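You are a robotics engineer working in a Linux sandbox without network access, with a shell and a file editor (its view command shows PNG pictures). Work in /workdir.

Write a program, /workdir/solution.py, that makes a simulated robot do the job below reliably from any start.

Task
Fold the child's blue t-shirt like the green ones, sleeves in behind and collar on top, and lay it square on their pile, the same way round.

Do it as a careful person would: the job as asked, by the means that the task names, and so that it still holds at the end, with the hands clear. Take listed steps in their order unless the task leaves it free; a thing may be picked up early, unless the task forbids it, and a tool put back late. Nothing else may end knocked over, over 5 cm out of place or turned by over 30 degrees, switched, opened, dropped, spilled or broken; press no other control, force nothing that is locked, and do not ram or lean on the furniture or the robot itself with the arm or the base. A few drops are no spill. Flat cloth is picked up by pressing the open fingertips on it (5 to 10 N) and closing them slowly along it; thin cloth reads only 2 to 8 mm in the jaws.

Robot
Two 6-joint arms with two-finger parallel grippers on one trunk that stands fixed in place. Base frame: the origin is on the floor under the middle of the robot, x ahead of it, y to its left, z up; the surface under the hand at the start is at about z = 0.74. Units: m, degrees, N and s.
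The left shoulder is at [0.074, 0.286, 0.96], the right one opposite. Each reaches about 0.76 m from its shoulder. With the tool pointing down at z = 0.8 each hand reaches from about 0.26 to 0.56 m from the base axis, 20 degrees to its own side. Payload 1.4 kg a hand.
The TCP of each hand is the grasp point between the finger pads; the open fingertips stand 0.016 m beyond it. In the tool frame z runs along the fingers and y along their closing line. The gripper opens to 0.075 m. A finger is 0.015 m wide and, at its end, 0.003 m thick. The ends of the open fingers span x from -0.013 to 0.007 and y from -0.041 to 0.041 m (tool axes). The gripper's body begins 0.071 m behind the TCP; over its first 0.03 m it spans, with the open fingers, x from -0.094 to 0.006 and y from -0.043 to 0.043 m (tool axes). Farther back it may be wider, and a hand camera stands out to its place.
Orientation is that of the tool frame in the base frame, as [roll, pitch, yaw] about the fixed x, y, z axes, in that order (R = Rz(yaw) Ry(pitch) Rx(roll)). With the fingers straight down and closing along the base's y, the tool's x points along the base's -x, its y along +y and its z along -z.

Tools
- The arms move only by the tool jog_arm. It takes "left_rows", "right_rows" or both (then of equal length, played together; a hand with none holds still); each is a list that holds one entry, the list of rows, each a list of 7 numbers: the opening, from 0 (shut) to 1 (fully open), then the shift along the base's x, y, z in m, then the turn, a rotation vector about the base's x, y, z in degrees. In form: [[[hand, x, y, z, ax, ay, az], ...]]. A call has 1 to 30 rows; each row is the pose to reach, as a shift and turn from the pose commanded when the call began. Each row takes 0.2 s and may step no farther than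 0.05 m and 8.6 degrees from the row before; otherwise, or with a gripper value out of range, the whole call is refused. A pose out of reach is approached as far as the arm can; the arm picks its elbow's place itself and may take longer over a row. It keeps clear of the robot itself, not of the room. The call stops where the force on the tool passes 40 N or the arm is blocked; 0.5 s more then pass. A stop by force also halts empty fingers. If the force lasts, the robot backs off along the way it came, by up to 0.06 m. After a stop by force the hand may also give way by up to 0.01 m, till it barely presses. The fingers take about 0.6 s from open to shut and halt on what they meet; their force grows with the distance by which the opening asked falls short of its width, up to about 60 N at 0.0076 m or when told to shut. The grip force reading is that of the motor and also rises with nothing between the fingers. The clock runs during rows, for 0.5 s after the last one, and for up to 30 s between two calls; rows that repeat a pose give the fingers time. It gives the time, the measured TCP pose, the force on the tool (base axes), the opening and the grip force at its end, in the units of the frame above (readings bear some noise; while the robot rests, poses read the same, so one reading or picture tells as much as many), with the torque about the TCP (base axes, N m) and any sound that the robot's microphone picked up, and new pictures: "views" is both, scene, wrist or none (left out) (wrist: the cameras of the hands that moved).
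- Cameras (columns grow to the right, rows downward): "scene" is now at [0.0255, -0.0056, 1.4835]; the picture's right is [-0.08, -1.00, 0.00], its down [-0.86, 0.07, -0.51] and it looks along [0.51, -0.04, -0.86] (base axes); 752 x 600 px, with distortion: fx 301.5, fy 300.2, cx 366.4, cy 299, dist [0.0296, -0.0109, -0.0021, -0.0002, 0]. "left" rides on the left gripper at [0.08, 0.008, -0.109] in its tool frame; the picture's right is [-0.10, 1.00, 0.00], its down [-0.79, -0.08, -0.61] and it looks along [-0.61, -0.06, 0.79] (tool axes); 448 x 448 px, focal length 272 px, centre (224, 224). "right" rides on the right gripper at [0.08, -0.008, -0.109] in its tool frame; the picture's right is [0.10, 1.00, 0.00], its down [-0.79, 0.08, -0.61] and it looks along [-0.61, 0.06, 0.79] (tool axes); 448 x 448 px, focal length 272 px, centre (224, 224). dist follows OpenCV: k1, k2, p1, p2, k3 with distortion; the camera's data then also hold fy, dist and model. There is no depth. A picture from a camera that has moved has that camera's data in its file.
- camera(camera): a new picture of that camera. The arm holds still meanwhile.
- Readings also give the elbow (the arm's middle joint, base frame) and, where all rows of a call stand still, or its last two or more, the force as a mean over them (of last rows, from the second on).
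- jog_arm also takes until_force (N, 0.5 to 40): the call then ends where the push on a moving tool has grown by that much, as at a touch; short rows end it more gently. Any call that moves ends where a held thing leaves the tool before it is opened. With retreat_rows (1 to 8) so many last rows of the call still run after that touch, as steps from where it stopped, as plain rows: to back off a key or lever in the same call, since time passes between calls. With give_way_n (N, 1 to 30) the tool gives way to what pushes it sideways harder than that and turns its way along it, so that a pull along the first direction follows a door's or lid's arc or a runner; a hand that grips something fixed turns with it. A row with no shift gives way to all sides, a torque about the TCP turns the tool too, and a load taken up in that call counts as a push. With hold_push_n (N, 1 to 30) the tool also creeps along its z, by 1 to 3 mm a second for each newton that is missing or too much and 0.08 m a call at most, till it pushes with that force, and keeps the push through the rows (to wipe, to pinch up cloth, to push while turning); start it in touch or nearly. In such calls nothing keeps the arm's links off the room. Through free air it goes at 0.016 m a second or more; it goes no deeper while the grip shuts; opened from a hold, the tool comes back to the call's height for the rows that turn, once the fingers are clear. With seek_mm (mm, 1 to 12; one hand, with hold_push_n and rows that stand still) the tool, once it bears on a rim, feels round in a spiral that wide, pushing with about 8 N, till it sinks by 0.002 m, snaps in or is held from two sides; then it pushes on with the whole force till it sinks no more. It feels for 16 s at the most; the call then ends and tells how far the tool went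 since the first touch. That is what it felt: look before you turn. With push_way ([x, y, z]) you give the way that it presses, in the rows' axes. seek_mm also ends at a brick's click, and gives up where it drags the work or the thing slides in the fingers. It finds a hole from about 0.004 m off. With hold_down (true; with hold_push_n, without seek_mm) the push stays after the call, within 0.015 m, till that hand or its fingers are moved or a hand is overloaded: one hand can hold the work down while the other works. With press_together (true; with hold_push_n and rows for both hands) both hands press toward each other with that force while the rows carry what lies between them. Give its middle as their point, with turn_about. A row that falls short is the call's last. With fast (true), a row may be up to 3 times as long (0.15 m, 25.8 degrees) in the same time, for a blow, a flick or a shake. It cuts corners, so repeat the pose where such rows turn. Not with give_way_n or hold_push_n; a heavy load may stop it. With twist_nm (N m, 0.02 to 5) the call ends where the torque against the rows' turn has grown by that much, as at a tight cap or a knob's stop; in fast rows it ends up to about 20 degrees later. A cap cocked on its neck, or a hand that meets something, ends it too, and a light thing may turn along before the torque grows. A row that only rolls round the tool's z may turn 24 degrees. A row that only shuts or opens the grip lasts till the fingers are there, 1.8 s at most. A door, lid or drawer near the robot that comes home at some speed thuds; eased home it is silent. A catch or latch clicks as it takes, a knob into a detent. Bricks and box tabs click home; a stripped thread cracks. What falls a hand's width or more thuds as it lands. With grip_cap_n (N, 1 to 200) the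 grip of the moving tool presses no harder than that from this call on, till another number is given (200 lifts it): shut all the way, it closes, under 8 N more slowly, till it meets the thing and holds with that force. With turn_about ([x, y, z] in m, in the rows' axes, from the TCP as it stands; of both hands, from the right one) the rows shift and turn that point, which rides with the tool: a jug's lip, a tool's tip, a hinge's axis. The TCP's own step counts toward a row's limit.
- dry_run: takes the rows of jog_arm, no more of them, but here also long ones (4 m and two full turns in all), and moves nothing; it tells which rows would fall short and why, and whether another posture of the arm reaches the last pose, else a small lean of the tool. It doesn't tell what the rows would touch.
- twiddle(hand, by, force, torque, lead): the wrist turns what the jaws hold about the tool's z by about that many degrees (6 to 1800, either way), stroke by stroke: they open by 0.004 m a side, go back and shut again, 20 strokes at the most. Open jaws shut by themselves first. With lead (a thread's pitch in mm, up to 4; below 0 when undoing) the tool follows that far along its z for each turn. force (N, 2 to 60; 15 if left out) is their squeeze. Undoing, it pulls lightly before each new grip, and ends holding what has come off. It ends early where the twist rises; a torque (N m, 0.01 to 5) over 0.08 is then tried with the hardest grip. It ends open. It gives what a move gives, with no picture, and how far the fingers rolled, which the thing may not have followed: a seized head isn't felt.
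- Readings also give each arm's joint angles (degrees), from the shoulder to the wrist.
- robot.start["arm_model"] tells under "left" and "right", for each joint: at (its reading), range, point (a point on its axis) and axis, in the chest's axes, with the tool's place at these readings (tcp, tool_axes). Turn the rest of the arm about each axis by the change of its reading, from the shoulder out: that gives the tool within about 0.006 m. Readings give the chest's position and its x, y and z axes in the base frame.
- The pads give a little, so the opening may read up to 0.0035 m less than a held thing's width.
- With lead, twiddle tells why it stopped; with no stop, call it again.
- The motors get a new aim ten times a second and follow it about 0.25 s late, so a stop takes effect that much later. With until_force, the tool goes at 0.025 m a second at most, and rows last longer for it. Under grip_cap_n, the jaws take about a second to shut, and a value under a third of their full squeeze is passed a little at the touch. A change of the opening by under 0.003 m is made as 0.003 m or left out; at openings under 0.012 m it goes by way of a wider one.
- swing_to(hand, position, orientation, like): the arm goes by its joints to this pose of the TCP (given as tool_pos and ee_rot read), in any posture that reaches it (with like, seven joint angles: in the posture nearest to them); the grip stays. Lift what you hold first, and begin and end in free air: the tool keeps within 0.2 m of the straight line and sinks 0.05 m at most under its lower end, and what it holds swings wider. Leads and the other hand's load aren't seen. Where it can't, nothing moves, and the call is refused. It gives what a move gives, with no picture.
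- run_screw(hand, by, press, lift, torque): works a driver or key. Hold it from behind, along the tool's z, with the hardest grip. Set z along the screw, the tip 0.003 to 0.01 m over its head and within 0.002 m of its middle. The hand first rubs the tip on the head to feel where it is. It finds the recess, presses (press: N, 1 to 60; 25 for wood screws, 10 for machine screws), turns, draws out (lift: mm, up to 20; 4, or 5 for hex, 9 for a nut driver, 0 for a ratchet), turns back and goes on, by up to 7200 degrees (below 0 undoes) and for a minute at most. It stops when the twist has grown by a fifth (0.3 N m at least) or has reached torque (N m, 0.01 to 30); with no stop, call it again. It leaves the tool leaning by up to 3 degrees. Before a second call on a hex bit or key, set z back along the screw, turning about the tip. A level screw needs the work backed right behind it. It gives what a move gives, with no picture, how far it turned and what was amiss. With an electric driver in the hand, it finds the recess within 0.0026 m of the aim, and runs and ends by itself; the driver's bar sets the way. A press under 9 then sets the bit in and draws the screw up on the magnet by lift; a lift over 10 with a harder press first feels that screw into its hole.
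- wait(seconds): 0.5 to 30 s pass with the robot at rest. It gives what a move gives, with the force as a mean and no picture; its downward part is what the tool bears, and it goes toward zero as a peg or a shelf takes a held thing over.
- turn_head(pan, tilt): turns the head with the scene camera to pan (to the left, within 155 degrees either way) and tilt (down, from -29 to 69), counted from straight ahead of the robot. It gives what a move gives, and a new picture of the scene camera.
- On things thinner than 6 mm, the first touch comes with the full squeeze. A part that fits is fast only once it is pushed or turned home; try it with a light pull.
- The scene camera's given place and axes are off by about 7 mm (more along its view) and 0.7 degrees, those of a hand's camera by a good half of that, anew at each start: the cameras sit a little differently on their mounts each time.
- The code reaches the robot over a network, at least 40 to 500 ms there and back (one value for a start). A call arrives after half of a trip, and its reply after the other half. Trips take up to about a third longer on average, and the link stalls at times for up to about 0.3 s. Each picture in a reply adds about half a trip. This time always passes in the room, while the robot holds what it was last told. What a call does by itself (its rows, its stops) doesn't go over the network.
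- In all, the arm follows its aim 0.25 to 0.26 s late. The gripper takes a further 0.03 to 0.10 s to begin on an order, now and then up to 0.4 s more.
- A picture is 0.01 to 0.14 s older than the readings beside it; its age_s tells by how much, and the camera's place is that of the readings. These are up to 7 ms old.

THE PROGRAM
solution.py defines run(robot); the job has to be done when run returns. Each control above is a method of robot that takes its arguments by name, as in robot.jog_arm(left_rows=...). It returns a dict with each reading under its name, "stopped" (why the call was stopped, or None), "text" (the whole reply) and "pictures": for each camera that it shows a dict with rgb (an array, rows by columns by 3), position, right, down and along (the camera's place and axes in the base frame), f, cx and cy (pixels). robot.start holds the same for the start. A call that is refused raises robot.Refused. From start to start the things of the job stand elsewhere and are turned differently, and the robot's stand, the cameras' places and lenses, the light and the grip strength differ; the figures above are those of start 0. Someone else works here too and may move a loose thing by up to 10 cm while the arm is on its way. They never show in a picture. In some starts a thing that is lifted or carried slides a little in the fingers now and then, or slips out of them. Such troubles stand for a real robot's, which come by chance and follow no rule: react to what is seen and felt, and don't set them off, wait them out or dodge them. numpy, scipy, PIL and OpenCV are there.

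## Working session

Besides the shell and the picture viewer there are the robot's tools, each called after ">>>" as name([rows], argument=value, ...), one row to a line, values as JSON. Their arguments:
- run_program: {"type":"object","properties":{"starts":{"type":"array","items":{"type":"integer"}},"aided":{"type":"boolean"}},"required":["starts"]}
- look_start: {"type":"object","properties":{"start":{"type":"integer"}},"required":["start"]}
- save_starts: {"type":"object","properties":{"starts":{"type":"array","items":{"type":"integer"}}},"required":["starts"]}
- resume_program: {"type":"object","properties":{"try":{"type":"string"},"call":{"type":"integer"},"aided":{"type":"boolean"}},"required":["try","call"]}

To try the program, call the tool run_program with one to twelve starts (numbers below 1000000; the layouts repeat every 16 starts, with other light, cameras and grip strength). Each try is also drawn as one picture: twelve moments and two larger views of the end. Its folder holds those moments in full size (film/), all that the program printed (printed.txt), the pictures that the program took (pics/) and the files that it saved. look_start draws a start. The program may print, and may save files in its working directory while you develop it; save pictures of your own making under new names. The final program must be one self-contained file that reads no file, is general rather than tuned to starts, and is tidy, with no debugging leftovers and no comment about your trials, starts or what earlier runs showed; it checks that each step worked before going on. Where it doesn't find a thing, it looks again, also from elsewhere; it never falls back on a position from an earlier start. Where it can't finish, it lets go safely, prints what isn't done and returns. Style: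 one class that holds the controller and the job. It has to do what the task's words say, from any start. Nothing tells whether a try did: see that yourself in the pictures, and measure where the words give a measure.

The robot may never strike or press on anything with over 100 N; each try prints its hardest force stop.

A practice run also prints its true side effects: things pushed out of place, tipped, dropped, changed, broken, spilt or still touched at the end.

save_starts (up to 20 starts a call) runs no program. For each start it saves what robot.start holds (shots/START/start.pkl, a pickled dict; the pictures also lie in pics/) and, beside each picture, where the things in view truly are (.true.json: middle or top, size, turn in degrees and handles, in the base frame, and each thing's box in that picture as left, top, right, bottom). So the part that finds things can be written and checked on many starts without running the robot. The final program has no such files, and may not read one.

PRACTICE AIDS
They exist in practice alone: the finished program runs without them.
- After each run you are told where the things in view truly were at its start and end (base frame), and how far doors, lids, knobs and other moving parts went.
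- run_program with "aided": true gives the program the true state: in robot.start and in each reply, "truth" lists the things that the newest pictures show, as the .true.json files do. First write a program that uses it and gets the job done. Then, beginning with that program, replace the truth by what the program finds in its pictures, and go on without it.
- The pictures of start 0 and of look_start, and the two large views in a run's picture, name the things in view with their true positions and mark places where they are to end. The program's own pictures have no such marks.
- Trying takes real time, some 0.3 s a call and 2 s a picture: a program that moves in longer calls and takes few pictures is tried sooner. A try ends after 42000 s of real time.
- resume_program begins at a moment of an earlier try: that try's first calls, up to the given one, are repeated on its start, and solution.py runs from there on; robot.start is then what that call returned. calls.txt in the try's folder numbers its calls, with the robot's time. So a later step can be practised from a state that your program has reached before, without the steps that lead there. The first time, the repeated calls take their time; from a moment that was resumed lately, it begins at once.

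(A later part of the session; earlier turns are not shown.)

```bash
cd /workdir && cat src/c_sight.py src/d_fit.py
```

```text
    # ---------------------------------------------------------------- seeing

    @staticmethod
    def corrected(cam, error):
        twist = Rotation.from_rotvec(error[3:]).as_matrix()
        return dict(cam, position=cam["position"] + error[:3],
                    **{axis: twist @ cam[axis] for axis in ("right", "down", "along")})

    def look(self):
        return self.corrected(self.robot.camera(camera="scene")["pictures"]["scene"], self.camera_error)

    @staticmethod
    def channels(cam):
        return np.moveaxis(cv2.GaussianBlur(cam["rgb"].astype(np.float32), (0, 0), 0.7), 2, 0)

    def blue(self, cam):
        r, g, b = self.channels(cam)
        return (b - r > np.minimum(0.12 * (b + r) + 3, 24)) & (b > g)

    def green(self, cam):
        r, g, b = self.channels(cam)
        mask = (g - r > 0.07 * (g + r) + 2) & (g - b > 0.07 * (g + b) + 2)
        return cv2.morphologyEx(mask.astype(np.uint8), cv2.MORPH_OPEN, np.ones((3, 3), np.uint8)) > 0

    @staticmethod
    def behind_plate(cam, points):
        """Which places on the table the robot's mounting plate hides."""
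        eye = np.asarray(cam["position"])
        crossing = eye[:2] + (points - eye[:2]) * (eye[2] - PLATE[2]) / (eye[2] - TABLE)
        return (np.abs(crossing) < PLATE[:2] + 0.015).all(axis=-1)

    @staticmethod
    def contour(mask):
        """The border of the largest patch in pixels, or None."""
        found, _ = cv2.findContours(mask.astype(np.uint8), cv2.RETR_EXTERNAL, cv2.CHAIN_APPROX_NONE)
        largest = max(found, key=cv2.contourArea, default=None)
        return largest[:, 0] if largest is not None and cv2.contourArea(largest) > 300 else None

    def outline(self, cam, z=TABLE + 0.005):
        border = self.contour(self.blue(cam))
        return None if border is None else on_plane(cam, border, z)

    @staticmethod
    def grid(centre, heading, size, cell):
        along, across = np.meshgrid(*(np.arange(s / 2, -s / 2, -cell) for s in size), indexing="ij")
        return centre + along[..., None] * unit(heading) + across[..., None] * unit(heading + 90)

    def top_view(self, cam, centre, heading, size, z, cell=0.002):
        """The picture as seen from above, with the heading up; size is (length, width)."""
        ground = self.grid(centre, heading, size, cell)
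        pixels = project(cam, np.dstack([ground, np.full(ground.shape[:2], z)])).astype(np.float32)
        return cv2.remap(np.ascontiguousarray(cam["rgb"]), pixels[..., 0], pixels[..., 1],
                         cv2.INTER_CUBIC).astype(np.float32)

    @staticmethod
    def rectangle(points):
        """Centre, heading of the long side, length and width of the rectangle that most points lie on."""
        centre, size, heading = cv2.minAreaRect(points.astype(np.float32))

        def misfit(x):
            local = np.abs((points - x[:2]) @ axes(x[2]))
            return (local - x[3:] / 2).max(axis=1)

        x = least_squares(misfit, [*centre, heading, *size], loss="cauchy", f_scale=0.003,
                          x_scale=[0.01, 0.01, 3, 0.01, 0.01]).x
        if x[3] < x[4]:
            x[2:] = x[2] + 90, x[4], x[3]
        return x[:2], wrap(x[2], 180), x[3], x[4]

    @staticmethod
    def extent(points, heading):
        """Centre, length and width of the box round the points, with half a pixel added on every side."""
        low, high = (points @ axes(heading)).min(axis=0), (points @ axes(heading)).max(axis=0)
        return axes(heading) @ (low + high) / 2, *(high - low + 0.004)

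    def find_table(self, cam, inside):
        """The table's near edge as (inward heading, distance from the origin).

        It is the straight step from dark to light that lies nearest to the point inside. Where none shows, the
        table runs on behind the mounting plate.
        """
        cell, steps = 0.005, []
        for heading in np.arange(-70, 70.1, 1.0):
            window = inside - unit(heading) * 0.26, heading, (0.4, 0.8)
            level = np.log(self.top_view(cam, *window, TABLE, cell).mean(axis=2) + 10)
            seen = ~self.behind_plate(cam, self.grid(*window, cell))[3:]
            step = (np.clip(level[:-3] - level[3:], -0.25, 0.25) * seen).sum(axis=1) / np.maximum(seen.sum(axis=1), 110)
            steps += [(step[k], heading, 0.06 + (k + 1.5) * cell) for k in np.flatnonzero(step > 0.12)]
        if not steps:
            return 0.0, PLATE[0] + 0.05
        nearest = min(gap for _, _, gap in steps)
        _, heading, gap = max(step for step in steps if step[2] < nearest + 0.02)
        return heading, inside @ unit(heading) - gap

    def find_pile(self, cam, expected=None):
        """The place of the green shirts, or None: a box that covers all the green and none of the bare table."""
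        green = self.green(cam)
        patches, _ = cv2.findContours(green.astype(np.uint8), cv2.RETR_EXTERNAL, cv2.CHAIN_APPROX_NONE)
        patches = [patch[:, 0] for patch in patches
                   if len(patch) > (20 if expected else 100) and norm(on_plane(cam, patch, TABLE)).max() < 1.1]
        if not patches:
            return None
        seen = np.concatenate(patches)
        seen = seen[np.linspace(0, len(seen) - 1, 120).astype(int)]
        cloth = cv2.morphologyEx((green | self.blue(cam)).astype(np.uint8), cv2.MORPH_CLOSE, np.ones((5, 5), np.uint8))
        plate = project(cam, PLATE * [[1, 1, 1], [1, -1, 1], [0, -1, 1], [0, 1, 1]])
        cv2.fillPoly(cloth, [plate.astype(np.int32)], 1)
        bare = cv2.distanceTransform(1 - cloth, cv2.DIST_L2, 5)
        ring = self.resample(np.array([[1, 1], [1, -1], [-1, -1], [-1, 1]]) * FOLDED / 2, 60)

        def misfit(x):
            rim = x[:2] + (ring - [0.006, 0]) @ axes(x[2]).T
            pixels = project(cam, [at(p, z) for z in (TABLE + 0.002, PILE_TOP - 0.004) for p in rim])
            hull = cv2.convexHull(pixels.astype(np.float32))
            return np.r_[[max(0, -cv2.pointPolygonTest(hull, pixel, True)) for pixel in seen.tolist()],
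                         map_coordinates(bare, pixels.T[::-1], order=1, mode="nearest")]

        def slope(x):
            return np.transpose([(misfit(x + d) - misfit(x - d)) / (2 * d.sum()) for d in np.diag([0.001, 0.001, 0.3])])

        centre, _, heading = cv2.minAreaRect(on_plane(cam, seen, TABLE + 0.03).astype(np.float32))
        starts = ([[*expected.centre, expected.heading]] if expected else []) + [[*centre, heading + k] for k in (0, 90)]
        fits = [least_squares(misfit, start, slope, loss="soft_l1", f_scale=1.5, x_scale=[0.01, 0.01, 3])
                for start in starts]
        x = min(fits, key=lambda fit: fit.cost - (30 if expected and fit is fits[0] else 0)).x
        if expected:
            wrong_way = abs(wrap(x[2] - expected.heading)) > 90
        else:
            view = self.top_view(cam, x[:2], x[2], (FOLDED[0] - 0.06, 0.11), PILE_TOP - 0.01)[..., 1]
            detail = np.abs(cv2.GaussianBlur(view, (0, 0), 1.5) - cv2.GaussianBlur(view, (0, 0), 5))
            wrong_way = detail[-25:].mean() > detail[:25].mean()
        return Place(x[:2] - 0.012 * wrong_way * unit(x[2]), wrap(x[2] + 180 * wrong_way + 1.5))

    def survey(self, z=TABLE + 0.005):
        """Looks with the hands at rest; gives the shirt's outline."""
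        self.rest(*HANDS)
        self.cam = self.look()
        return self.outline(self.cam, z)

    def has_moved(self, colour):
        """Whether the colour now shows where it did not at the last survey."""
        before = cv2.dilate(colour(self.cam).astype(np.uint8), np.ones((9, 9), np.uint8))
        return np.count_nonzero(colour(self.look()) & (before == 0)) > 250

    def shows_print(self, cam):
        """Whether there is a light picture within the blue."""
        blue = self.blue(cam)
        border = self.contour(blue)
        if border is None:
            return False
        inner = cv2.erode(cv2.fillPoly(np.zeros(blue.shape, np.uint8), [border], 1), np.ones((5, 5), np.uint8)) > 0
        red = self.channels(cam)[0]
        return np.count_nonzero(inner & ~blue & (red > 1.5 * np.median(red[blue]))) > 40

    @staticmethod
    def pointing(cam, tip, frame):
        """The fingertips' pixel and the way that they point in the picture."""
        way = project(cam, tip) - project(cam, tip - 0.04 * frame[:, 2])
        return project(cam, tip), way / norm(way)

    def stands_out(self, hand, tip, frame):
        """Whether the camera would see the fingertips well ahead of the rest of the hand."""
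        pixel, way = self.pointing(self.cam, tip, frame)
        balls = np.r_[self.balls(hand, tip, frame)[2:], np.c_[tip + (BODY_CORNERS - FINGERTIP) @ frame.T, [0.008] * 4]]
        offsets = (project(self.cam, balls[:, :3]) - pixel) * norm(tip - self.cam["position"]) / self.cam["f"]
        return ((norm(offsets) > balls[:, 3] + 0.09) | (offsets @ way < -balls[:, 3])).all()

    def find_fingertips(self, cam, tip, frame):
        """The shut fingertips' foremost point in the tool frame and its pixel, or None; the last survey is the backdrop."""
        expected, way = self.pointing(cam, tip, frame)
        grid = np.stack(np.meshgrid(*(c + np.arange(-24, 24.1, 0.25) for c in expected)), -1).astype(np.float32)
        ratio = cam["rgb"].max(axis=2).astype(np.float32) / np.maximum(self.cam["rgb"].max(axis=2), 1)
        shade = cv2.remap(ratio, grid[..., 0], grid[..., 1], cv2.INTER_LINEAR)
        dark, light = np.percentile(shade, [2, 70])
        mask = (shade < (dark + light) / 2) & (norm(grid - expected) < 24)
        count, labels = cv2.connectedComponents(mask.astype(np.uint8))
        if count < 2 or dark > 0.6 * light:
            return None
        shank = norm(grid - expected + 12 * way) < 12
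        pixels = grid[labels == max(range(1, count), key=lambda k: np.count_nonzero(shank & (labels == k)))]
        corner = np.clip((project(cam, tip + 0.006 * frame[:, 0]) - expected) @ way, -1, 1)
        return np.array([0.006 * corner, 0, -0.003]), pixels[pixels @ way > (pixels @ way).max() - 1.5].mean(axis=0)

    def show_hand(self, hand):
        """Shows the fingertips to the scene camera before a plain backdrop; gives poses, points and pixels."""
        level = self.cam["rgb"].max(axis=2)
        plain = (level > 0.55 * np.median(level)) & ~self.blue(self.cam) & ~self.green(self.cam)
        plain = cv2.erode(plain.astype(np.uint8), np.ones((25, 25), np.uint8))
        shifts, seen = sorted(np.mgrid[-8:9, -8:9].reshape(2, -1).T * 0.025, key=norm), []
        for x, y, heading, lean in POSTURES:
            for tip in (at(shift + [x, y * SIDE[hand]], 0.85) for shift in shifts):
                if tip[0] < 0.27 or not map_coordinates(plain, project(self.cam, tip)[::-1, None], order=0)[0]:
                    continue
                pose = tip, self.leant(hand, tip, tool(heading * SIDE[hand], lean))
                way = {hand: [(*pose, 0.0), (*pose, 0.0, 2)]}
                if self.slack(hand, *pose) > 3 and self.stands_out(hand, *pose) and self.is_free(way):
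                    if self.move(way) and (found := self.find_fingertips(self.look(), *self.pose(hand))):
                        seen.append((self.pose(hand), *found))
                    break
        self.rest(hand)
        return seen

    def calibrate(self):
        """Fits the scene camera's mounting error and the errors of the joints' readings."""
        seen = {hand: self.show_hand(hand) for hand in HANDS}

        def misfit(x):
            self.camera_error, self.joint_error = x[:6], dict(zip(HANDS, x[6:].reshape(2, 6)))
            cam, parts = self.corrected(self.cam, x[:6]), [x / ([0.007] * 3 + [0.01] * 3 + [3, 3, 5, 8, 4, 4] * 2)]
            for hand in HANDS:
                for pose, point, pixel in seen[hand]:
                    tip, frame = self.converted(hand, pose, 1)
                    parts.append(project(cam, tip + frame @ point) - pixel)
                for tip in (at(ARM_BASE[hand] + [reach, 0], TABLE) for reach in (0.32, 0.42)):
                    parts.append((self.converted(hand, (tip, tool()), 1)[0] - tip) / [0.008, 0.008, 0.0015])
            return np.concatenate(parts)

        x = np.zeros(18)
        for loss in ("soft_l1", "cauchy"):
            x = least_squares(misfit, x, loss=loss, f_scale=2, x_scale=[0.01] * 6 + [1] * 12).x
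        misfit(x)
        self.aim = {hand: self.converted(hand, self.aim[hand], 1) for hand in HANDS}
    # ---------------------------------------------------------------- reading the shirt's outline

    @staticmethod
    def resample(outline, count):
        ring = np.r_[outline, outline[:1]]
        walked = np.r_[0, np.cumsum(norm(np.diff(ring, axis=0)))]
        marks = np.linspace(0, walked[-1], count, endpoint=False)
        return np.c_[np.interp(marks, walked, ring[:, 0]), np.interp(marks, walked, ring[:, 1])]

    @staticmethod
    def distance_field(polygon, cell=0.004, reach=0.6):
        """A function that tells how far points (complex numbers) lie outside the polygon; negative inside."""
        origin, size = polygon.mean(axis=0) - reach, int(2 * reach / cell)
        corners = np.round((polygon - origin) / cell * 16).astype(np.int32)
        mask = cv2.fillPoly(np.zeros((size, size), np.uint8), [corners], 1, shift=4)
        field = (cv2.distanceTransform(1 - mask, cv2.DIST_L2, 5) - cv2.distanceTransform(mask, cv2.DIST_L2, 5)
                 + mask) * np.float32(cell)
        shift = np.complex64(complex(*(origin - cell / 2)))

        def distance(points):
            index = (points - shift) * np.float32(1 / cell)
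            return field[np.clip(index.imag, 0, size - 1).astype(np.int32),
                         np.clip(index.real, 0, size - 1).astype(np.int32)]
        return distance

    def explain(self, outline, folds):
        """Ways in which the pattern, folded so many times, could give the outline: costs and landmarks, best first.

        A guess holds the pattern's place, turn and shrinking, and each fold's direction and offset from the hull.
        """
        middle = outline.mean(axis=0)
        rim = (self.resample(outline - middle, 60) @ [1, 1j]).astype(np.complex64)
        in_pattern, in_outline = self.distance_field(PATTERN), self.distance_field(outline - middle)
        marks = (PATTERN @ [1, 1j]).astype(np.complex64)
        directions = np.exp(1j * np.radians(np.arange(360)))
        support = (((outline - middle) @ [1, 1j])[:, None] / directions).real.max(axis=0).astype(np.float32)

        def judge(x):
            place, spin = x[:, :1] + 1j * x[:, 1:2], np.exp(1j * x[:, 2:3])
            long, wide = 1 - np.abs(x[:, 3:4]), 1 - np.abs(x[:, 4:5])
            lines = [(np.exp(1j * x[:, k:k + 1]), x[:, k + 1:k + 2] + support[
                np.round(np.degrees(x[:, k:k + 1])).astype(int) % 360]) for k in range(5, 5 + 2 * folds, 2)]

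            def outside(points, lines):
                if not lines:
                    local = (points - place) * spin.conj()
                    return in_pattern(local.real / long + 1j * (local.imag / wide))
                normal, offset = lines[-1]
                beyond = (points * normal.conj()).real - offset
                return np.maximum(beyond, np.minimum(outside(points, lines[:-1]),
                                                     outside(points - 2 * beyond * normal, lines[:-1])))

            found = place + spin * (marks.real * long + 1j * (marks.imag * wide))
            for normal, offset in lines:
                found = found - 2 * np.maximum((found * normal.conj()).real - offset, 0) * normal
            cost = (np.log1p((outside(rim, lines) / 0.008) ** 2).mean(axis=1)
                    + 0.3 * np.log1p((np.maximum(in_outline(found), 0) / 0.01) ** 2).mean(axis=1)
                    + 0.1 * ((x[:, 3] / 0.08) ** 2 + (x[:, 4] / 0.14) ** 2) + FOLD_COST * folds)
            return cost, found

        random = np.random.default_rng(0)
        count = (1500, 6000, 14000, 14000)[folds]
        hull = cv2.convexHull(outline.astype(np.float32))[:, 0] @ [1, 1j]
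        sides = np.roll(hull, -1) - hull
        x = np.zeros((count, 5 + 2 * folds), np.float32)
        x[:, :2] = random.normal(0, 0.06 if folds else 0.02, (count, 2))
        x[:, 2] = random.uniform(0, 2 * np.pi, count)
        x[:, 5::2] = random.choice(np.angle(sides / 1j), (count, folds), p=np.abs(sides) / np.abs(sides).sum())
        spread = np.array([0.02, 0.02, 0.12, 0.03, 0.04] + [0.08, 0.005] * folds, np.float32)
        cost = judge(x)[0]
        for keep, rounds, size in ((count // 4, 8, 1.2), (count // 12, 25, 0.8), (200, 60, 0.5), (60, 120, 0.2)):
            best = np.argsort(cost)[:keep]
            x, cost = x[best], cost[best]
            for _ in range(rounds):
                step = random.standard_normal(x.shape, np.float32) * (random.random(x.shape) < 0.5)
                trial = x + step * spread * np.float32(size)
                new = judge(trial)[0]
                x[new < cost], cost = trial[new < cost], np.minimum(new, cost)
        cost, found = judge(x[np.argsort(cost)])
        return cost, np.dstack([found.real, found.imag]) + middle

    def guesses(self, outline):
        """Weights and landmarks of the likely ways in which the shirt lies, best first."""
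        cost, marks = (np.concatenate(part) for part in zip(*(self.explain(outline, folds) for folds in range(4))))
        best = np.argsort(cost)[:80]
        weights = np.exp((cost.min() - cost[best]) / 0.05)
        return weights / weights.sum(), marks[best]

    def corners(self, outline):
        """The outline's outward corners, each with the bearing in which it points."""
        ring = self.resample(outline, int(cv2.arcLength(outline.astype(np.float32), True) / 0.004))
        behind, ahead = np.roll(ring, 7, axis=0), np.roll(ring, -7, axis=0)
        chord, bulge = ahead - behind, ring - (ahead + behind) / 2
        outward = np.c_[chord[:, 1], -chord[:, 0]] * np.sign(cv2.contourArea(ring.astype(np.float32), True))
        height = (bulge * outward).sum(axis=1) / np.maximum(norm(chord), 1e-6)
        found = []
        for k in np.argsort(-height):
            if height[k] > 0.005 and all(norm(ring[k] - p) > 0.035 for p, _ in found):
                found.append((ring[k], bearing(outward[k])))
        return found

    def holds_to_try(self, outline):
        """Pairs of corners to hang the shirt from, best first, each with the chance that it is the hem."""
        worth = np.zeros((len(PATTERN), len(PATTERN)))
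        for first, second, value in ((HEM, NECK + SLEEVE + CUFF, 0.2), (NECK, SLEEVE + CUFF, 0.3),
                                     ([1, 2], [4, 7, 8], 0.5), ([7, 8], [5], 0.5), ([4], [5], 1.0)):
            worth[np.ix_(first, second)] = worth[np.ix_(second, first)] = value
        weights, marks = self.guesses(outline)
        weights = weights * np.clip((cv2.contourArea(outline.astype(np.float32)) - 0.035) / 0.03, 0, 1)
        corners, pairs = self.corners(outline), []
        there = [np.exp(-(norm(marks - p) / 0.045) ** 2) for p, _ in corners]
        for (a, at_a), (b, at_b) in itertools.combinations(zip(corners, there), 2):
            span = norm(a[0] - b[0])
            both = at_a[:, :, None] * at_b[:, None, :]
            hem = weights @ np.maximum(both[:, 4, 5], both[:, 5, 4])
            value = weights @ (both * worth).max(axis=(1, 2)) + 0.5 * span + self.random.normal(0, 0.01)
            again = all(min(norm(p - q) for q in self.released.values()) < 0.05 for p, _ in (a, b))
            if span > 0.09:
                pairs.append((value - 0.25 * (again and hem < 0.5), hem, (a, b)))
        return [pair[1:] for pair in sorted(pairs, key=lambda pair: -pair[0])]

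    def fit_flat(self, outline):
        """Neck and heading of the shirt lying flat with its collar near, and its flaw: under 1 if smooth and whole."""
        start = PATTERN - [PATTERN[0, 0], 0]
        edge = np.roll(start, -1, axis=0) - start

        def misfit(x, points):
            along, across = ((points - x[:2]) @ axes(x[2])).T
            offset = np.c_[along / (1 + x[3]), (across - x[5] * along) / (1 + x[4])][:, None] - start
            share = np.clip((offset * edge).sum(axis=2) / norm(edge) ** 2, 0, 1)
            return np.r_[norm(offset - share[..., None] * edge).min(axis=1), 0.1 * x[3:]]

        def fit(points, centre, heading):
            return least_squares(misfit, [*centre, heading, 0, 0, 0], loss="cauchy", f_scale=0.005,
                                 x_scale=[0.01, 0.01, 3, 0.03, 0.03, 0.05], args=[points])

        rim, middle = self.resample(outline, 400), self.extent(outline, self.heading)[0]
        whole = min((fit(rim[::2], middle + axes(self.heading) @ [-0.21, across], self.heading + twist)
                     for twist in (-10, 10) for across in (-0.02, 0.02)), key=lambda result: result.cost).x
        neck = fit(rim[np.argsort(norm(rim - whole[:2]))[:44]], whole[:2], whole[2]).x[:2]
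        heading = bearing(whole[:2] + axes(whole[2]) @ [0.33, 0.33 * whole[5]] - neck)
        body = np.log(self.top_view(self.cam, whole[:2] + 0.21 * unit(heading), heading, (0.3, 0.2), TABLE).sum(axis=2) + 1)
        wrinkles = np.abs(cv2.GaussianBlur(body, (0, 0), 1.5) - cv2.GaussianBlur(body, (0, 0), 6)).mean()
        stray = np.mean(misfit(whole, rim)[:-3] > 0.012)
        return neck, heading, max(wrinkles / 0.022, stray / 0.14, -whole[3] / 0.055, -whole[4] / 0.045,
                                  norm(neck - whole[:2]) / 0.025, norm(neck - self.origin) / 0.07)
```

```bash
cd /workdir && cat src/e_spread.py
```

```text
    # ---------------------------------------------------------------- spreading the shirt out

    def choose_workplace(self):
        """Where the flat shirt's collar belongs: as near the middle as the table allows, its hem toward both hands."""
        for aside in np.copysign(np.arange(0, 0.37, 0.01), self.table[0]):
            self.origin, self.heading = np.array([0.29 + 0.09 * abs(aside), aside]), -78 * aside
            self.origin[0] += max(0.02 - self.room(self.origin), 0)
            if all(self.room(self.spot(*p)) > -0.012 for p in PATTERN - [PATTERN[0, 0], 0]):
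                break
        self.front = np.clip(self.origin, [0, -0.15], [1, 0.15])

    def spot(self, along, across=0.0):
        """A place on the table, counted from where the collar of the flat shirt belongs."""
        return self.origin + along * unit(self.heading) + across * unit(self.heading + 90)

    def room(self, p):
        """How far a place lies inside the table's near edge."""
        return p @ unit(self.table[0]) - self.table[1]

    def both(self, stages, splay=45, lean=0):
        """Ways for two hands from (middle, height, bearing from right to left, gap) for each stage.

        With no splay the hands head toward each other; it turns them away from the robot.
        """
        ways = {hand: [] for hand in HANDS}
        for (middle, z, line, gap), hand in itertools.product(stages, HANDS):
            tip = at(middle + SIDE[hand] * gap / 2 * unit(line), z)
            own = self.azimuth(hand, tip)
            heading = own + np.clip(wrap(line - 90 - SIDE[hand] * (90 - splay) - own), -105, 105)
            ways[hand].append((tip, self.leant(hand, tip, tool(heading, lean))))
        return ways

    def pinching_place(self, hand, outline, corner):
        """A place just inside the corner, or as near to it as the hand and the table reach; or None."""
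        wanted = corner[0] - 0.011 * unit(corner[1])
        places = self.grid(wanted, 0, (0.08, 0.08), 0.002).reshape(-1, 2)
        inset = -self.distance_field(outline, 0.002)(places @ [1, 1j])
        fit = ((inset > 0.003) & (norm(places - ARM_BASE[hand]) < 0.66) & (self.room(places) > 0.012)
               & ~self.covers_pile(places, 0.03))
        return places[fit][np.argmin((norm(places - wanted) + 0.5 * inset)[fit])] if fit.any() else None

    def plan_hold(self, outline, left, right):
        """Pinching poses at two corners, the way from there up to the hang, and its gap; or None."""
        places = {hand: self.pinching_place(hand, outline, corner) for hand, corner in zip(HANDS, (left, right))}
        if any(p is None for p in places.values()):
            return None
        line = 90 + wrap(bearing(places["left"] - places["right"]) - 90)
        if abs(line - 90 + self.heading) > 115:
            return None
        options = [self.grips(hand, places[hand], outward, line - 90 - SIDE[hand] * 70)
                   for hand, (_, outward) in zip(HANDS, (left, right))]
        start, gap = (places["left"] + places["right"]) / 2, max(norm(places["left"] - places["right"]), 0.16)
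        lift = self.both([(start + (self.front + [0.08, 0] - start) * share, z, line + (90 - line) * share, gap)
                          for share, z in ((0.4, 0.92), (0.8, 1.05), (1, HANG))])
        tries = 0
        for pair in sorted(itertools.product(*options), key=lambda pair: pair[0][0] + pair[1][0]):
            poses = {hand: pose for hand, (_, pose) in zip(HANDS, pair)}
            if self.clearance(poses) < 0.006 + 0.004 * tries:
                continue
            up = {hand: [(tip + 0.06 * UP, frame)] + lift[hand] for hand, (tip, frame) in poses.items()}
            if self.can_pinch(poses, up):
                return poses, up, gap
            tries += 1
            if tries == 8:
                break
        return None

    def tighten(self, stage, gap, step, limit, splay=45):
        """Moves the hands apart till the cloth holds them back; gives the gap at which it is just taut."""
        while gap < limit:
            gap += step
            if not self.carry(self.both([(*stage, gap)], splay)):
                return None
            measured = norm(self.tip("left")[:2] - self.tip("right")[:2])
            if gap - measured > 0.006:
                return measured - 0.35 * (gap - measured) - 0.006
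        return gap

    def put_down(self):
        """Lays whatever the hands still hold on the middle of the table and lets go."""
        idle = [hand for hand in HANDS if not self.holds(hand)]
        busy = [hand for hand in HANDS if hand not in idle]
        if idle:
            self.move({hand: [(self.aim[hand][0] + 0.01 * UP, self.aim[hand][1], 0.5, 3)] for hand in idle})
            self.rest(*idle)
        if len(busy) == 2:
            gap = max(0.16, norm(self.tip("left") - self.tip("right")) - 0.03)
            if min(self.tip(hand)[2] for hand in HANDS) > 0.85:
                self.move(self.both([(self.front + [0.3, 0], TABLE + 0.03, 90, gap)]))
        elif busy and self.tip(busy[0])[2] > 0.85:
            hand = busy[0]
            stages = [at(self.front + [0.12, -0.1 * SIDE[hand]], 1.1),
                      at(self.front + [0.22, 0.18 * SIDE[hand]], TABLE + 0.03)]
            self.move({hand: [(tip, tool(self.azimuth(hand, tip))) for tip in stages]})
        if busy:
            self.let_go({hand: np.zeros(2) for hand in busy}, 0.5)

    def hang(self, poses, up, gap):
        """Hangs the shirt taut between the hands; gives their gap, or None with the hands empty."""
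        stage = (self.front + [0.08, 0], HANG, 90)
        if self.pinch(poses) and self.carry(up) and (gap := self.tighten(stage, gap - 0.01, 0.035, 0.54)):
            return gap
        self.put_down()
        return None

    def lay_away(self, gap):
        """Lowers the hanging shirt near the table's edge and draws it out, so that its near side ends on top."""
        near = max(-0.08, 0.19 - min(self.spot(0, side * gap / 2)[0] for side in (1, -1)))
        stages = [(near, HANG), (near, 1.13), (0.12 + 0.4 * near, 0.99), (0.26, 0.855), (0.365, 0.78), (0.4, TABLE + 0.018)]
        if not self.carry(self.both([(self.spot(along), z, self.heading + 90, gap) for along, z in stages]), 0.04):
            return self.put_down()
        self.let_go({hand: 0.028 * unit(self.heading + 50 * SIDE[hand]) for hand in HANDS})
        return True

    def lay_turned(self, gap):
        """Lays the shirt down a quarter turn round, so that the hands can change over."""
        side = -1 if self.front[1] < -0.05 else 1
        (near, far), base = HANDS[::side], np.array([0.29, 0.7 * self.front[1]])
        stages = [(0.13, 0.08, 1.14, 35), (0.16, 0.19, 1.04, 58), (0.175, 0.11, 0.88, 68), (0.18, 0.02, TABLE + 0.022, 75)]
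        if not self.carry(self.both([(base + [x, side * y], z, 90 + side * twist, gap)
                                     for x, y, z, twist in stages], 70), 0.04):
            return self.put_down()
        self.let_go({far: 0.025 * unit(-45 * side)})
        tip, frame = self.aim[near]
        end = tip[:2] + 0.12 * unit(-87 * side)
        self.move({near: [(at(end + [1.4 * max(0.04 - self.room(end), 0), 0], tip[2]), frame)]}, 0.04)
        self.let_go({near: 0.025 * unit(-115 * side)})
        return True

    def drag_in(self, outline):
        """Draws the shirt by one hand to where both can reach it."""
        corners = self.corners(outline)
        for k, hand in itertools.product(self.random.permutation(len(corners)), self.random.permutation(HANDS)):
            p, outward = corners[k]
            p = p - 0.02 * unit(outward)
            for _, (tip, frame) in self.grips(hand, p, outward, self.azimuth(hand, p))[:1]:
                pose = (at(p, PILE_TOP) if self.covers_pile(p) else tip, frame)
                up = {hand: [(pose[0] + 0.06 * UP, pose[1]), (at(self.front + [0.12, 0], 1.1), tool(-40 * SIDE[hand]))]}
                if self.room(p) > 0.012 and self.can_pinch({hand: pose}, up):
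                    if self.pinch({hand: pose}, 0.6):
                        self.move(up)
                    return self.put_down()
        return None

    def turn_over(self, outline, state):
        """Hangs the shirt from its best two corners and lays it down again; gives the new state.

        That is "laid" when it was laid from its hem with the back up, "turned" when the hands have to change over.
        """
        if self.covers_pile(outline, -0.02).any():
            return self.drag_in(outline)

        def holds():
            if state and (corners := self.corners(outline)):
                places = [self.released[OTHER[hand] if state == "turned" else hand] for hand in HANDS]
                pair = [min(corners, key=lambda corner: norm(corner[0] - p)) for p in places]
                if all(norm(corner[0] - p) < 0.07 for corner, p in zip(pair, places)):
                    yield 1.0, pair
            for (hem, pair), way in itertools.product(self.holds_to_try(outline)[:8], (1, -1)):
                yield hem, sorted(pair, key=lambda corner: -way * corner[0][1])

        for hem, pair in holds():
            if plan := self.plan_hold(outline, *pair):
                break
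        else:
            return self.drag_in(outline)
        if not (gap := self.hang(*plan)):
            return None
        if hem < 0.3 or not 0.22 < gap < 0.33:
            self.lay_away(gap)
        elif self.shows_print(self.look()):
            return "turned" if self.lay_turned(gap) else None
        elif self.lay_away(gap):
            return "laid"
        return None
```

```bash
cd /workdir && cat src/f_fold.py src/g_pile.py
```

```text
    # ---------------------------------------------------------------- folding

    def farthest(self, outline, neck, heading, way, reach):
        """The outline's point on the table that lies farthest that way; all as (along, across) from the neck."""
        local = (outline - neck) @ axes(heading)
        local = local[(self.room(outline) > 0.015) & (local[:, 0] > reach[0]) & (local[:, 0] < reach[1])]
        return local[np.argmax(local @ way)] if len(local) else np.zeros(2)

    def fold_over(self, p, q, heading):
        """Pinches the cloth's edge at p, or as near as can be reached, and turns it over to q."""
        hands = sorted(HANDS, key=lambda hand: max(norm(p - ARM_BASE[hand]), norm(q - ARM_BASE[hand])))
        rise = 0.065 + 0.15 * norm(q - p)
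        for back, hand in itertools.product(np.arange(0, 0.07, 0.005), hands):
            start = p - back * unit(heading)
            for cost, (tip, frame) in self.grips(hand, start, heading + 90, heading)[:1]:
                arc = [at(start + (q - p) * share, TABLE + 0.014 + rise * height)
                       for share, height in ((0.05, 0.2), (0.3, 0.65), (0.6, 1), (0.85, 0.85), (1, 0.4), (1, 0))]
                level = tool(bearing(frame[:2, 1]) - 90)
                way = {hand: [(point, self.leant(hand, point, level)) for point in arc]}
                if cost < 60 and self.can_pinch({hand: (tip, frame)}, way):
                    if self.pinch({hand: (tip, frame)}) and self.carry(way, 0.035):
                        self.let_go({hand: 0.032 * (q - p) / norm(q - p)})
                        return True
                    return self.put_down()
        return None

    def flap(self, outline, neck, heading, side, sleeve):
        """Where to pinch a sleeve or a hem corner, and where to lay it, as (along, across) from the neck."""
        if sleeve:
            p = self.farthest(outline, neck, heading, [-0.35, side], (0.03, 0.2)) + [0.005, -0.008 * side]
            return p, np.array([p[0] - 0.025, 2 * SLEEVE_FOLD * side - p[1]])
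        p = self.farthest(outline, neck, heading, [0.6, side], (0.33, 0.5)) - [0.014, 0.005 * side]
        return p, np.array([p[0], (2 * HEM_FOLD - 0.143) * side])

    def fold_sides(self, outline, neck, heading):
        """Folds each hem corner and sleeve over the back; gives the outline of the strip, or None."""
        for side, sleeve in itertools.product((1, -1), (False, True)):
            for miss in range(3):
                p, q = self.flap(outline, neck, heading, side, sleeve)
                if side * p[1] < 0.105:
                    break
                p = p - [0, 0.006 * miss * side]
                done = self.fold_over(neck + axes(heading) @ p, neck + axes(heading) @ q, heading)
                before, outline = outline, self.survey()
                if outline is None or not done and norm(outline.mean(axis=0) - before.mean(axis=0)) > 0.025:
                    return None
                if done and side * self.flap(outline, neck, heading, side, sleeve)[0][1] < side * p[1] - 0.015:
                    break
            else:
                return None
        _, length, width = self.extent(outline, self.rectangle(outline)[1])
        return outline if length > 0.38 and width < FOLDED[1] + 0.04 else None

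    def turned_in(self, hand, heading, inward, lean):
        """Heading and lean of a hand turned inward by that angle; it goes back first where its wrist can't turn so far."""
        way = heading - inward * SIDE[hand]
        return (way + 180, -lean / 2) if SIDE[hand] * self.heading < -10 else (way, lean)

    def facing(self, middle, z, heading, gap, inward, lean=28):
        """Poses of two hands that hold the ends of an edge."""
        poses = {}
        for hand in HANDS:
            tip = at(middle + SIDE[hand] * gap / 2 * unit(heading + 90), z)
            poses[hand] = (tip, self.leant(hand, tip, tool(*self.turned_in(hand, heading, inward, lean))))
        return poses

    @staticmethod
    def chain(stages):
        return {hand: [stage[hand] for stage in stages] for hand in HANDS}

    def corner_poses(self, places, heading, inward):
        """Pinching poses of two hands that face each other, leant till there is room between them."""
        for lean in range(28, 43, 2):
            poses = {}
            for hand, p in places.items():
                way, tilt = self.turned_in(hand, heading, inward, lean)
                poses[hand] = (at(p, TABLE), self.leant(hand, at(p, TABLE), tool(way, tilt), 4, way))
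            if self.clearance(poses) > 0.014:
                break
        return poses

    def fold_collar(self, outline, miss):
        """Turns the collar half of the strip over onto the hem half; gives its heading, or None."""
        middle, heading, _, _ = self.rectangle(outline)
        heading = self.heading + wrap(heading - self.heading, 180)
        along, across = axes(heading).T
        neck = middle + along * ((outline - middle) @ along).min()
        places = {hand: outline[np.argmax(outline @ (SIDE[hand] * across - 0.7 * along))]
                  - (0.011 + 0.003 * miss) * SIDE[hand] * across + (0.007 + 0.005 * miss) * along for hand in HANDS}
        start = (places["left"] + places["right"]) / 2
        gap, inset = norm(places["left"] - places["right"]) + 0.004, (start - neck) @ along
        rise = self.chain([self.facing(start + ahead * along, TABLE + z, heading, gap, inward, 32)
                           for ahead, z, inward in ((0.015, 0.04, 105), (0.05, 0.1, 95), (0.11, 0.15, 90))])
        poses = self.corner_poses(places, heading, 115)
        if not (self.pinch(poses, 0.55 + 0.08 * miss, 4 + miss) and self.carry(rise, 0.04)):
            return self.put_down()
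        seen = self.outline(self.look())
        reach = (outline - neck) @ along
        drawn = 0 if seen is None else np.clip(np.percentile(reach, 96) - np.percentile((seen - neck) @ along, 96), 0, 0.06)
        hem = self.extent(outline[reach > reach.max() - 0.08], heading)[0] + 0.04 * along
        end = hem + (0.012 - inset - drawn) * along
        fall = self.chain([self.facing(end - short * along, TABLE + z, heading, gap, inward) for short, z, inward
                           in ((0.18, 0.165, 90), (0.08, 0.12, 85), (0.015, 0.06, 80), (0, 0.035, 80))])
        if not self.carry(fall, 0.035):
            return self.put_down()
        self.let_go({hand: 0.022 * along + 0.008 * SIDE[hand] * across for hand in HANDS}, 0.3)
        return heading

    def measure(self, outline, heading):
        """The folded shirt's place near that heading, its length and width, and how well it fills their box."""
        heading += wrap(cv2.minAreaRect(outline.astype(np.float32))[2] - heading, 90)
        centre, length, width = self.extent(outline, heading)
        filled = cv2.contourArea(outline.astype(np.float32)) / ((length - 0.004) * (width - 0.004))
        return Place(centre, heading), np.array([length, width]), filled

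    def is_neat(self, outline, heading):
        """Whether the shirt is a square packet of the green ones' size with its front up."""
        _, size, filled = self.measure(outline, heading)
        return np.abs(size - FOLDED).max() < 0.024 and filled > 0.82 and self.shows_print(self.cam)

    def fold(self, outline, neck, heading):
        """Folds the flat shirt; gives the packet's heading, or None."""
        outline = self.fold_sides(outline, neck, heading)
        for miss in range(4):
            if outline is None or self.rectangle(outline)[2] < 0.38:
                break
            if (heading := self.fold_collar(outline, miss)) is not None:
                return heading
            outline = self.survey()
        return None

    # ---------------------------------------------------------------- the pile

    def sight_pile(self, expected):
        """Looks for the pile, stretching an arm out ahead if it stands in the way."""
        self.survey()
        place = expected or self.find_pile(self.cam)
        for hand in HANDS:
            if place and place.centre[0] < 0.29 and SIDE[hand] * place.centre[1] > 0.42:
                self.move({hand: [(at(ARM_BASE[hand] + [0.42, 0], 1.0), tool(0, 30))]})
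                self.cam = self.look()
        return self.find_pile(self.cam, expected) or expected

    def watch_pile(self):
        """Finds the pile. Where someone else has moved it, its home moves along."""
        found = self.sight_pile(self.pile)
        shift, twist = found.centre - self.pile.centre, wrap(found.heading - self.pile.heading)
        if norm(shift) > 0.03:
            self.home = Place(self.home.centre + shift, self.home.heading + twist)
        self.pile = found

    def covers_pile(self, points, margin=0.0):
        """Which points lie over the pile."""
        return (np.abs((points - self.pile.centre) @ axes(self.pile.heading)) < FOLDED / 2 + margin).all(axis=-1)

    def route(self, goal, outline):
        """Places, a short step apart, that take the pile to the goal: on the table, in reach and clear of the outline."""
        start = np.r_[self.pile.centre, self.pile.heading]
        end = np.r_[goal.centre, start[2] + wrap(goal.heading - start[2])]
        span = norm((end - start) * [1, 1, 0.002])
        bends = (start + end) / 2 + self.random.uniform(-1, 1, (1500, 1, 3)) * [0.5, 0.5, 80] * span
        bends[0] = (start + end) / 2
        share = np.linspace(0, 1, math.ceil(span / 0.08) + 1)[1:, None]
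        paths = np.concatenate([start + (bends - start) * share, bends + (end - bends) * share], axis=1)
        centres = paths[..., :2]
        reach = np.minimum(*(norm(centres - ARM_BASE[hand]) for hand in HANDS))
        trouble = np.maximum.reduce([min(0.1, self.room(goal.centre)) - self.room(centres), reach - 0.665, 0.24 - reach])
        if outline is not None:
            local = (self.resample(outline, 60) - centres[:, :, None]) @ [1, 1j] * np.exp(-1j * np.radians(paths[..., 2:]))
            gaps = np.maximum(np.abs(local.real) - FOLDED[0] / 2, np.abs(local.imag) - FOLDED[1] / 2)
            trouble = np.maximum(trouble, 0.3 * (0.04 - gaps.min(axis=2)))
        length = sum(norm((bends[:, 0] - p) * [1, 1, 0.002]) for p in (start, end))
        return [Place(p[:2], p[2]) for p in paths[np.argmin(length + 30 * np.maximum(trouble, 0).sum(axis=1))]]

    def slide_pile(self, goal, cover=0.0):
        """Rests the open fingertips on the pile and slides it as far as one hand can; gives where it should be."""
        stages, options = [self.pile] + self.route(goal, None if cover else self.outline(self.cam)), []
        last = stages[-1].centre - stages[-2].centre
        beyond = Place(goal.centre + 0.01 * last / max(norm(last), 0.01), stages[-1].heading)
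        for hand, offset in itertools.product(HANDS, range(-180, 180, 15)):
            way = []
            for centre, heading in stages + [beyond]:
                tip = at(centre, PILE_TOP - 0.012 + cover / 4)
                pose = tip, self.leant(hand, tip, tool(heading + offset), 4, heading + offset)
                if self.slack(hand, *pose) < 1 or self.clearance({hand: pose}) < 0:
                    break
                way.append(pose)
            if len(way) > 1:
                options.append((-len(way), max(abs(self.joints(hand, *pose)[0][5]) for pose in way), hand, way))
        if not options:
            return None
        hand, way = min(options, key=lambda option: option[:2])[2:]
        top, frame = at(self.pile.centre, PILE_TOP + cover), way[0][1]
        if not self.move({hand: self.way_to(hand, top, frame, 1.0)}) or self.has_moved(self.blue if cover else self.green):
            return None
        self.move({hand: [(top + 0.003 * UP, frame), (*way[0], None, 2)] + way[1:]}, 0.022)
        return stages[:len(way)][-1]

    @staticmethod
    def plan_push(start, goal):
        """The arc of places along which one push takes the pile toward the goal, the edge to push and where along it."""
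        shift, wanted = goal.centre - start.centre, wrap(goal.heading - start.heading)
        face = round(wrap(bearing(shift) - start.heading - wanted / 2) / 90)
        slant, length = wrap(bearing(shift) - start.heading - 90 * face), max(norm(shift), 0.001)
        twist = np.clip(np.clip(0.8 * wanted, 2 * (slant - 27), 2 * (slant + 27)), wanted - 14, wanted + 14)
        twist = np.clip(twist, -230 * length, 230 * length)
        depth, span, lever = FOLDED[face % 2] / 2, FOLDED[1 - face % 2] / 2 - 0.05, 0.012 * math.radians(twist) / length
        aside = np.clip(-depth * math.tan(math.radians(np.clip(slant - twist / 2, -27, 27))) - lever, -span, span)
        way = start.heading + 90 * face - math.degrees(math.atan((aside + lever) / depth))
        arc = shift @ unit(way + twist / 2) / np.sinc(twist / 360)
        return [Place(start.centre + arc * share * np.sinc(twist * share / 360) * unit(way + twist * share / 2),
                      start.heading + twist * share) for share in np.linspace(0, 1, 7)], face, aside

    def pushing_way(self, places, face, aside):
        """A hand, its way there and its poses with the open fingertips at the lowest shirt's edge; or None."""
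        for (facing, lean, edge), hand in itertools.product(((180, -10, 0.006), (0, 42, 0.004)), HANDS):
            poses = []
            for (centre, heading), back in zip(places[:1] + places + places[-1:], [0.035] + [0] * len(places) + [0.03]):
                inward = heading + 90 * face
                tip = at(centre + axes(inward) @ [-FOLDED[face % 2] / 2 - edge - back, aside], TABLE + 0.012)
                poses.append((tip, self.leant(hand, tip, tool(inward + facing, lean), 2, inward + facing)))
            over = self.way_to(hand, poses[0][0] + 0.05 * UP, poses[0][1], 1.0)
            if all(self.slack(hand, *pose) > 0 for pose in poses) and self.is_free({hand: over + poses}):
                return hand, over, poses
        return None

    def push_pile(self, goal):
        """Makes the first of one or two pushes that take the pile to the goal; gives where it should be."""
        def cost(*pushes):
            end = pushes[-1][0][-1]
            rooms = [self.room(place.centre) for push in pushes for place in push[0]]
            return (max(norm(end.centre - goal.centre) / 0.015, abs(wrap(end.heading - goal.heading)) / 15, 1)
                    + 50 * max(min(rooms[0], 0.09) - min(rooms), 0)
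                    + sum(0.3 + 2 * norm(push[0][-1].centre - push[0][0].centre) for push in pushes))

        plans = [[self.plan_push(self.pile, goal)]]
        for x, y, twist in self.random.uniform(-1, 1, (1500, 3)) * [0.25, 0.25, 70]:
            first = self.plan_push(self.pile, Place((self.pile.centre + goal.centre) / 2 + [x, y], self.pile.heading + twist))
            if norm(first[0][-1].centre - self.pile.centre) > 0.025:
                plans.append([first, self.plan_push(first[0][-1], goal)])
        for pushes in sorted(plans, key=lambda pushes: cost(*pushes))[:200]:
            if all(self.pushing_way(*push) for push in pushes):
                hand, over, poses = self.pushing_way(*pushes[0])
                if not self.move({hand: over}) or self.has_moved(self.blue):
                    return None
                self.move({hand: poses + [(poses[-1][0] + 0.09 * UP, poses[-1][1])]}, 0.022)
                return pushes[0][0][-1]
        return self.slide_pile(goal, 0.025)

    def bring_pile(self, goal, arrived):
        """Moves the pile toward goal() till it has arrived, looking after each move; tells whether it has."""
        self.watch_pile()
        for _ in range(8):
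            if arrived():
                break
            top = self.top_view(self.cam, *self.pile, FOLDED - 0.06, PILE_TOP)
            expected = self.push_pile(goal()) if self.blue({"rgb": top}).mean() > 0.2 else self.slide_pile(goal())
            if expected:
                self.pile = self.sight_pile(expected)
            else:
                self.watch_pile()
        return arrived()

    def park_pile(self):
        """Takes the pile out of the room that the shirt needs."""
        side = np.sign(self.origin[1] if abs(self.origin[1]) > 0.05 else self.pile.centre[1])

        def is_clear():
            along, across = (self.pile.centre - self.origin) @ axes(self.heading)
            half = np.abs(axes(self.pile.heading - self.heading)) @ FOLDED / 2
            return side * across - half[1] > 0.26 or along + half[0] < -0.11

        def goal():
            centre = self.spot((self.pile.centre - self.origin) @ unit(self.heading), 0.39 * side)
            room = self.room(centre)
            return Place(centre + unit(self.heading) * np.clip(2 * (np.clip(room, 0.13, 0.55) - room), -0.4, 0.15),
                         self.heading)

        return self.bring_pile(goal, is_clear)

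    def fetch_pile(self, packet, length):
        """Slides the pile to just in front of the folded shirt, the same way round."""
        goal = Place(packet.centre - unit(packet.heading) * (length / 2 + FOLDED[0] / 2 + 0.04), packet.heading)

        def arrived():
            ahead, aside = (self.pile.centre - goal.centre) @ axes(goal.heading)
            return -0.025 < ahead < 0.01 and abs(aside) < 0.03 and abs(wrap(self.pile.heading - goal.heading)) < 10

        return self.room(goal.centre) > 0.03 and self.bring_pile(lambda: goal, arrived)

    def return_pile(self):
        return self.bring_pile(lambda: self.home, lambda: norm(self.pile.centre - self.home.centre) < 0.028
                               and abs(wrap(self.pile.heading - self.home.heading)) < 22)

    def draw_on(self, outline, packet, miss):
        """Takes the folded shirt by the corners of its fold and draws it over the pile; tells whether it held."""
        along, across = axes(packet.heading).T
        places = {hand: outline[np.argmax(outline @ (SIDE[hand] * across - along))]
                  - 0.018 * SIDE[hand] * across + (0.008 + 0.005 * miss) * along for hand in HANDS}
        start, gap = (places["left"] + places["right"]) / 2, norm(places["left"] - places["right"]) + 0.002
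        ahead, heading = unit(self.pile.heading), self.pile.heading
        end = self.pile.centre + axes(heading) @ ((start - packet.centre) @ axes(packet.heading) + [0.012, 0])
        way = self.chain([self.facing(middle, z, heading, gap, 90) for middle, z, heading in (
            (start, TABLE + 0.03, packet.heading), (start - 0.02 * along, PILE_TOP + 0.04, packet.heading),
            (end + 0.14 * ahead, PILE_TOP + 0.07, heading), (end + 0.06 * ahead, PILE_TOP + 0.06, heading),
            (end + 0.003 * ahead, PILE_TOP + 0.035, heading), (end, PILE_TOP + 0.012, heading))])
        if not (self.pinch(self.corner_poses(places, packet.heading, 90), 0.7, 4) and self.carry(way, 0.027)):
            return self.put_down()
        self.let_go({hand: 0.02 * SIDE[hand] * across - 0.005 * ahead for hand in HANDS}, 0.45)
        return True

    def stack(self, heading):
        """Gets the folded shirt onto the pile; tells whether it was drawn on."""
        for miss in range(3):
            if (outline := self.survey(TABLE + 0.012)) is None or self.covers_pile(outline, -0.02).any():
                return False
            packet, size, _ = self.measure(outline, heading)
            if size.max() > 0.28 or abs(packet.heading - self.heading) > 22 or not self.fetch_pile(packet, size[0]):
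                return False
            if (outline := self.survey(TABLE + 0.012)) is None:
                return False
            seen = self.measure(outline, heading)[0]
            drawn = norm(seen.centre - packet.centre) < 0.015 and self.draw_on(outline, seen, miss)
            self.survey()
            if drawn:
                found = self.find_pile(self.cam, self.pile)
                if found and norm(found.centre - self.pile.centre) > 0.015:
                    self.pile = found
                return True
        return False

    def lies_square(self):
        """Whether the shirt lies neatly on the pile, edge over edge."""
        if (outline := self.outline(self.cam, PILE_TOP + 0.012)) is None:
            return False
        local = (outline - self.pile.centre) @ axes(self.pile.heading)
        edges = np.r_[local.max(axis=0), -local.min(axis=0)] - np.tile(FOLDED / 2, 2)
        return np.abs(edges).max() < 0.025 and self.is_neat(outline, self.pile.heading)
```

```bash
cd /workdir && cat src/h_job.py src/z_run.py dev/u5.py dev/mk2.py dev/ed.py; ls dev; ls runs | tail -30
```

```text
    # ---------------------------------------------------------------- the job

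    def prepare(self):
        """Finds the shirt, the pile and the table; tells whether all are there."""
        self.rest(*HANDS)
        for pan, tilt in VIEWS:
            self.reading = self.robot.turn_head(pan=pan, tilt=tilt)
            if self.survey() is not None and self.find_pile(self.cam):
                break
        else:
            return False
        self.calibrate()
        self.home = self.pile = self.sight_pile(None)
        if (outline := self.survey()) is None or not self.pile:
            return False
        self.table = self.find_table(self.cam, outline.mean(axis=0))
        self.choose_workplace()
        return True

    def spread(self):
        """Hangs and lays the shirt till it lies flat, back up and collar near; gives outline, neck and heading."""
        state, allowed = None, 1.0
        for _ in range(TURNS):
            self.park_pile()
            if (outline := self.survey()) is None:
                continue
            if state == "laid" and not self.shows_print(self.cam):
                neck, heading, flaw = self.fit_flat(outline)
                if flaw < allowed:
                    return outline, neck, heading
                state, allowed = state if flaw < 3 else None, allowed + 0.15
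            state = self.turn_over(outline, state)
        return None

    def work(self):
        """Does the job; gives what is left undone."""
        if not self.prepare():
            return ["the blue shirt, the green pile or their table was not found"]
        undone = []
        for attempts_left in range(ATTEMPTS - 1, -1, -1):
            undone = ["the shirt is not folded, and not on the pile"]
            if not (flat := self.spread()) or (heading := self.fold(*flat)) is None:
                continue
            outline = self.survey(TABLE + 0.012)
            if outline is None or attempts_left and not self.is_neat(outline, heading):
                continue
            undone = ["the shirt is not on the pile"]
            if self.stack(heading):
                undone = [] if self.lies_square() else ["the shirt does not lie neat and square on the pile"]
            if not undone:
                break
        return undone + ([] if self.return_pile() else ["the pile is not back in its place"])

    def run(self):
        """Does the job, ends with the hands empty and clear, and prints what isn't done."""
        try:
            undone = self.work()
        except self.robot.Refused as refusal:
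            undone = [f"the job was broken off, as the robot refused a call: {refusal}"]
            self.aim = {hand: self.pose(hand) for hand in HANDS}
            self.put_down()
        self.rest(*HANDS)
        for line in undone:
            print("Not done:", line)


def run(robot):
    ShirtFolder(robot).run()
import traceback
class J(ShirtFolder):
    def plan_hold(j,O,a,b):
        r=super().plan_hold(O,a,b); K=getattr(j.robot,'K',np.zeros((5,3))); print('   plan',a[0],b[0],bool(r),[int(np.argmin(norm(K[:,:2]-c[0]))) for c in (a,b)],[round(float(norm(K[:,:2]-c[0]).min()),3) for c in (a,b)]); return r
    def calibrate(j):
        super().calibrate(); print('CAL',j.camera_error*1000,j.joint_error)
    def show_hand(j,h):
        r=super().show_hand(h); j.__dict__.setdefault('background',{})[h]=r; return r
    def choose_workplace(j):
        super().choose_workplace(); print('TABLE',j.table,j.origin,j.heading)
        for h,r in j.background.items(): print('RES',h,np.array([norm(project(j.cam,t+f@pt)-px) for po,pt,px in r for t,f in[j.converted(h,po,1)]]).round(1))
def logged(name,args=False):
    f=getattr(ShirtFolder,name)
    def g(j,*a):
        r=f(j,*a); print(name.upper(),[x for x in a if not callable(x) and (not isinstance(x,np.ndarray) or x.size<4)] if args else '',r if not isinstance(r,np.ndarray) else r.shape); return r
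    setattr(J,name,g)
for n in('turn_over','fit_flat','fold_sides','fold_collar','measure','is_neat','lies_square','stack','draw_on','fetch_pile','return_pile','sight_pile','drag_in'): logged(n)
for n in('fold_over','push_pile','slide_pile'): logged(n,True)
def run(robot):
    global ATTEMPTS,TURNS
    ATTEMPTS=1; TURNS=7; j=begin(robot,J)
    try: j.run(); print('END',j.pile,j.home)
    except Exception: print(traceback.format_exc())
"""mk2.py EXPERIMENT [TRY CALL]: builds solution.py from src + devtools + experiment"""
import sys,glob,pickle,os,numpy as np
src=''.join(open(f).read() for f in sorted(glob.glob('/workdir/src/[a-y]_*.py'))); head=''
if len(sys.argv)>2:
    tr,call=sys.argv[2:4]; D=f'/workdir/runs/{tr}/'
    t=[float(l.split()[1]) for l in open(D+'calls.txt') if l.split()[0]==call][0]
    if os.path.exists(D+'state.pkl'):
        S=[]; f=open(D+'state.pkl','rb')
        while f.peek(1): S.append(pickle.load(f))
        ts=max(s[0] for s in S if s[0]<=t+0.06); d=[s for s in S if s[0]==ts][-1][1]
    else:
        st=min((eval(l) for l in open(D+'state.txt')),key=lambda s:abs(s['t']-t)); ts=st['t']
        d=dict(aim={h:tuple(map(np.array,v)) for h,v in st['cmd'].items()},opening=st['open'],camera_error=np.array(st['fix']),tip_offset={h:np.array(v) for h,v in st['off'].items()})
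    print('resume',t,ts); head=f'STATE={pickle.dumps(d).hex()!r}\n'
open('/workdir/solution.py','w').write(head+src+open('/workdir/dev/devtools.py').read()+open('/workdir/dev/'+sys.argv[1]).read())
def sub(f,a,b):
    f='/workdir/src/'+f; s=open(f).read(); assert s.count(a)==1,(f,a,s.count(a)); open(f,'w').write(s.replace(a,b))
def between(f,a,b,new):
    f='/workdir/src/'+f; s=open(f).read(); i=s.index(a); k=s.index(b,i) if b else len(s); open(f,'w').write(s[:i]+new+s[k:])
base.py
cal1.py
cal2.py
cal3.py
cal4.py
cal5.py
cal6.py
cal7.py
cal8.py
cal9.py
chk.py
chk2.py
chk3.py
chk4.py
chk5.py
chk6.py
contact.py
devtools.py
e1.py
e10.py
e11.py
e12.py
e13.py
e14.py
e15.py
e16.py
e2.py
e3.py
e4.py
e5.py
e6.py
e7.py
e8.py
e9.py
ed.py
f1.py
f2.py
f3.py
f4.py
f5.py
f6.py
f7.py
f8.py
fit1.py
fl.py
flat.py
flat2.py
g0.py
g1.py
g2.py
g3.py
kin.py
lanes.py
lib.py
mk.py
mk2.py
mock.py
off.py
pf.py
pr.py
pr2.py
pr3.py
sh.py
states.py
t1.py
t2.py
tab.py
tr.py
u1.py
u2.py
u3.py
u4.py
u5.py
v1.py
v2.py
v3.py
v4.py
viz.py
037_start57
037_start58
037_start59
037_start60
038_start57
038_start60
039_start48
039_start49
039_start50
039_start51
039_start52
039_start53
039_start54
039_start55
039_start57
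039_start58
039_start59
039_start60
040_start64
040_start65
040_start66
040_start67
040_start68
040_start69
040_start71
040_start73
040_start74
040_start75
040_start76
040_start78
```

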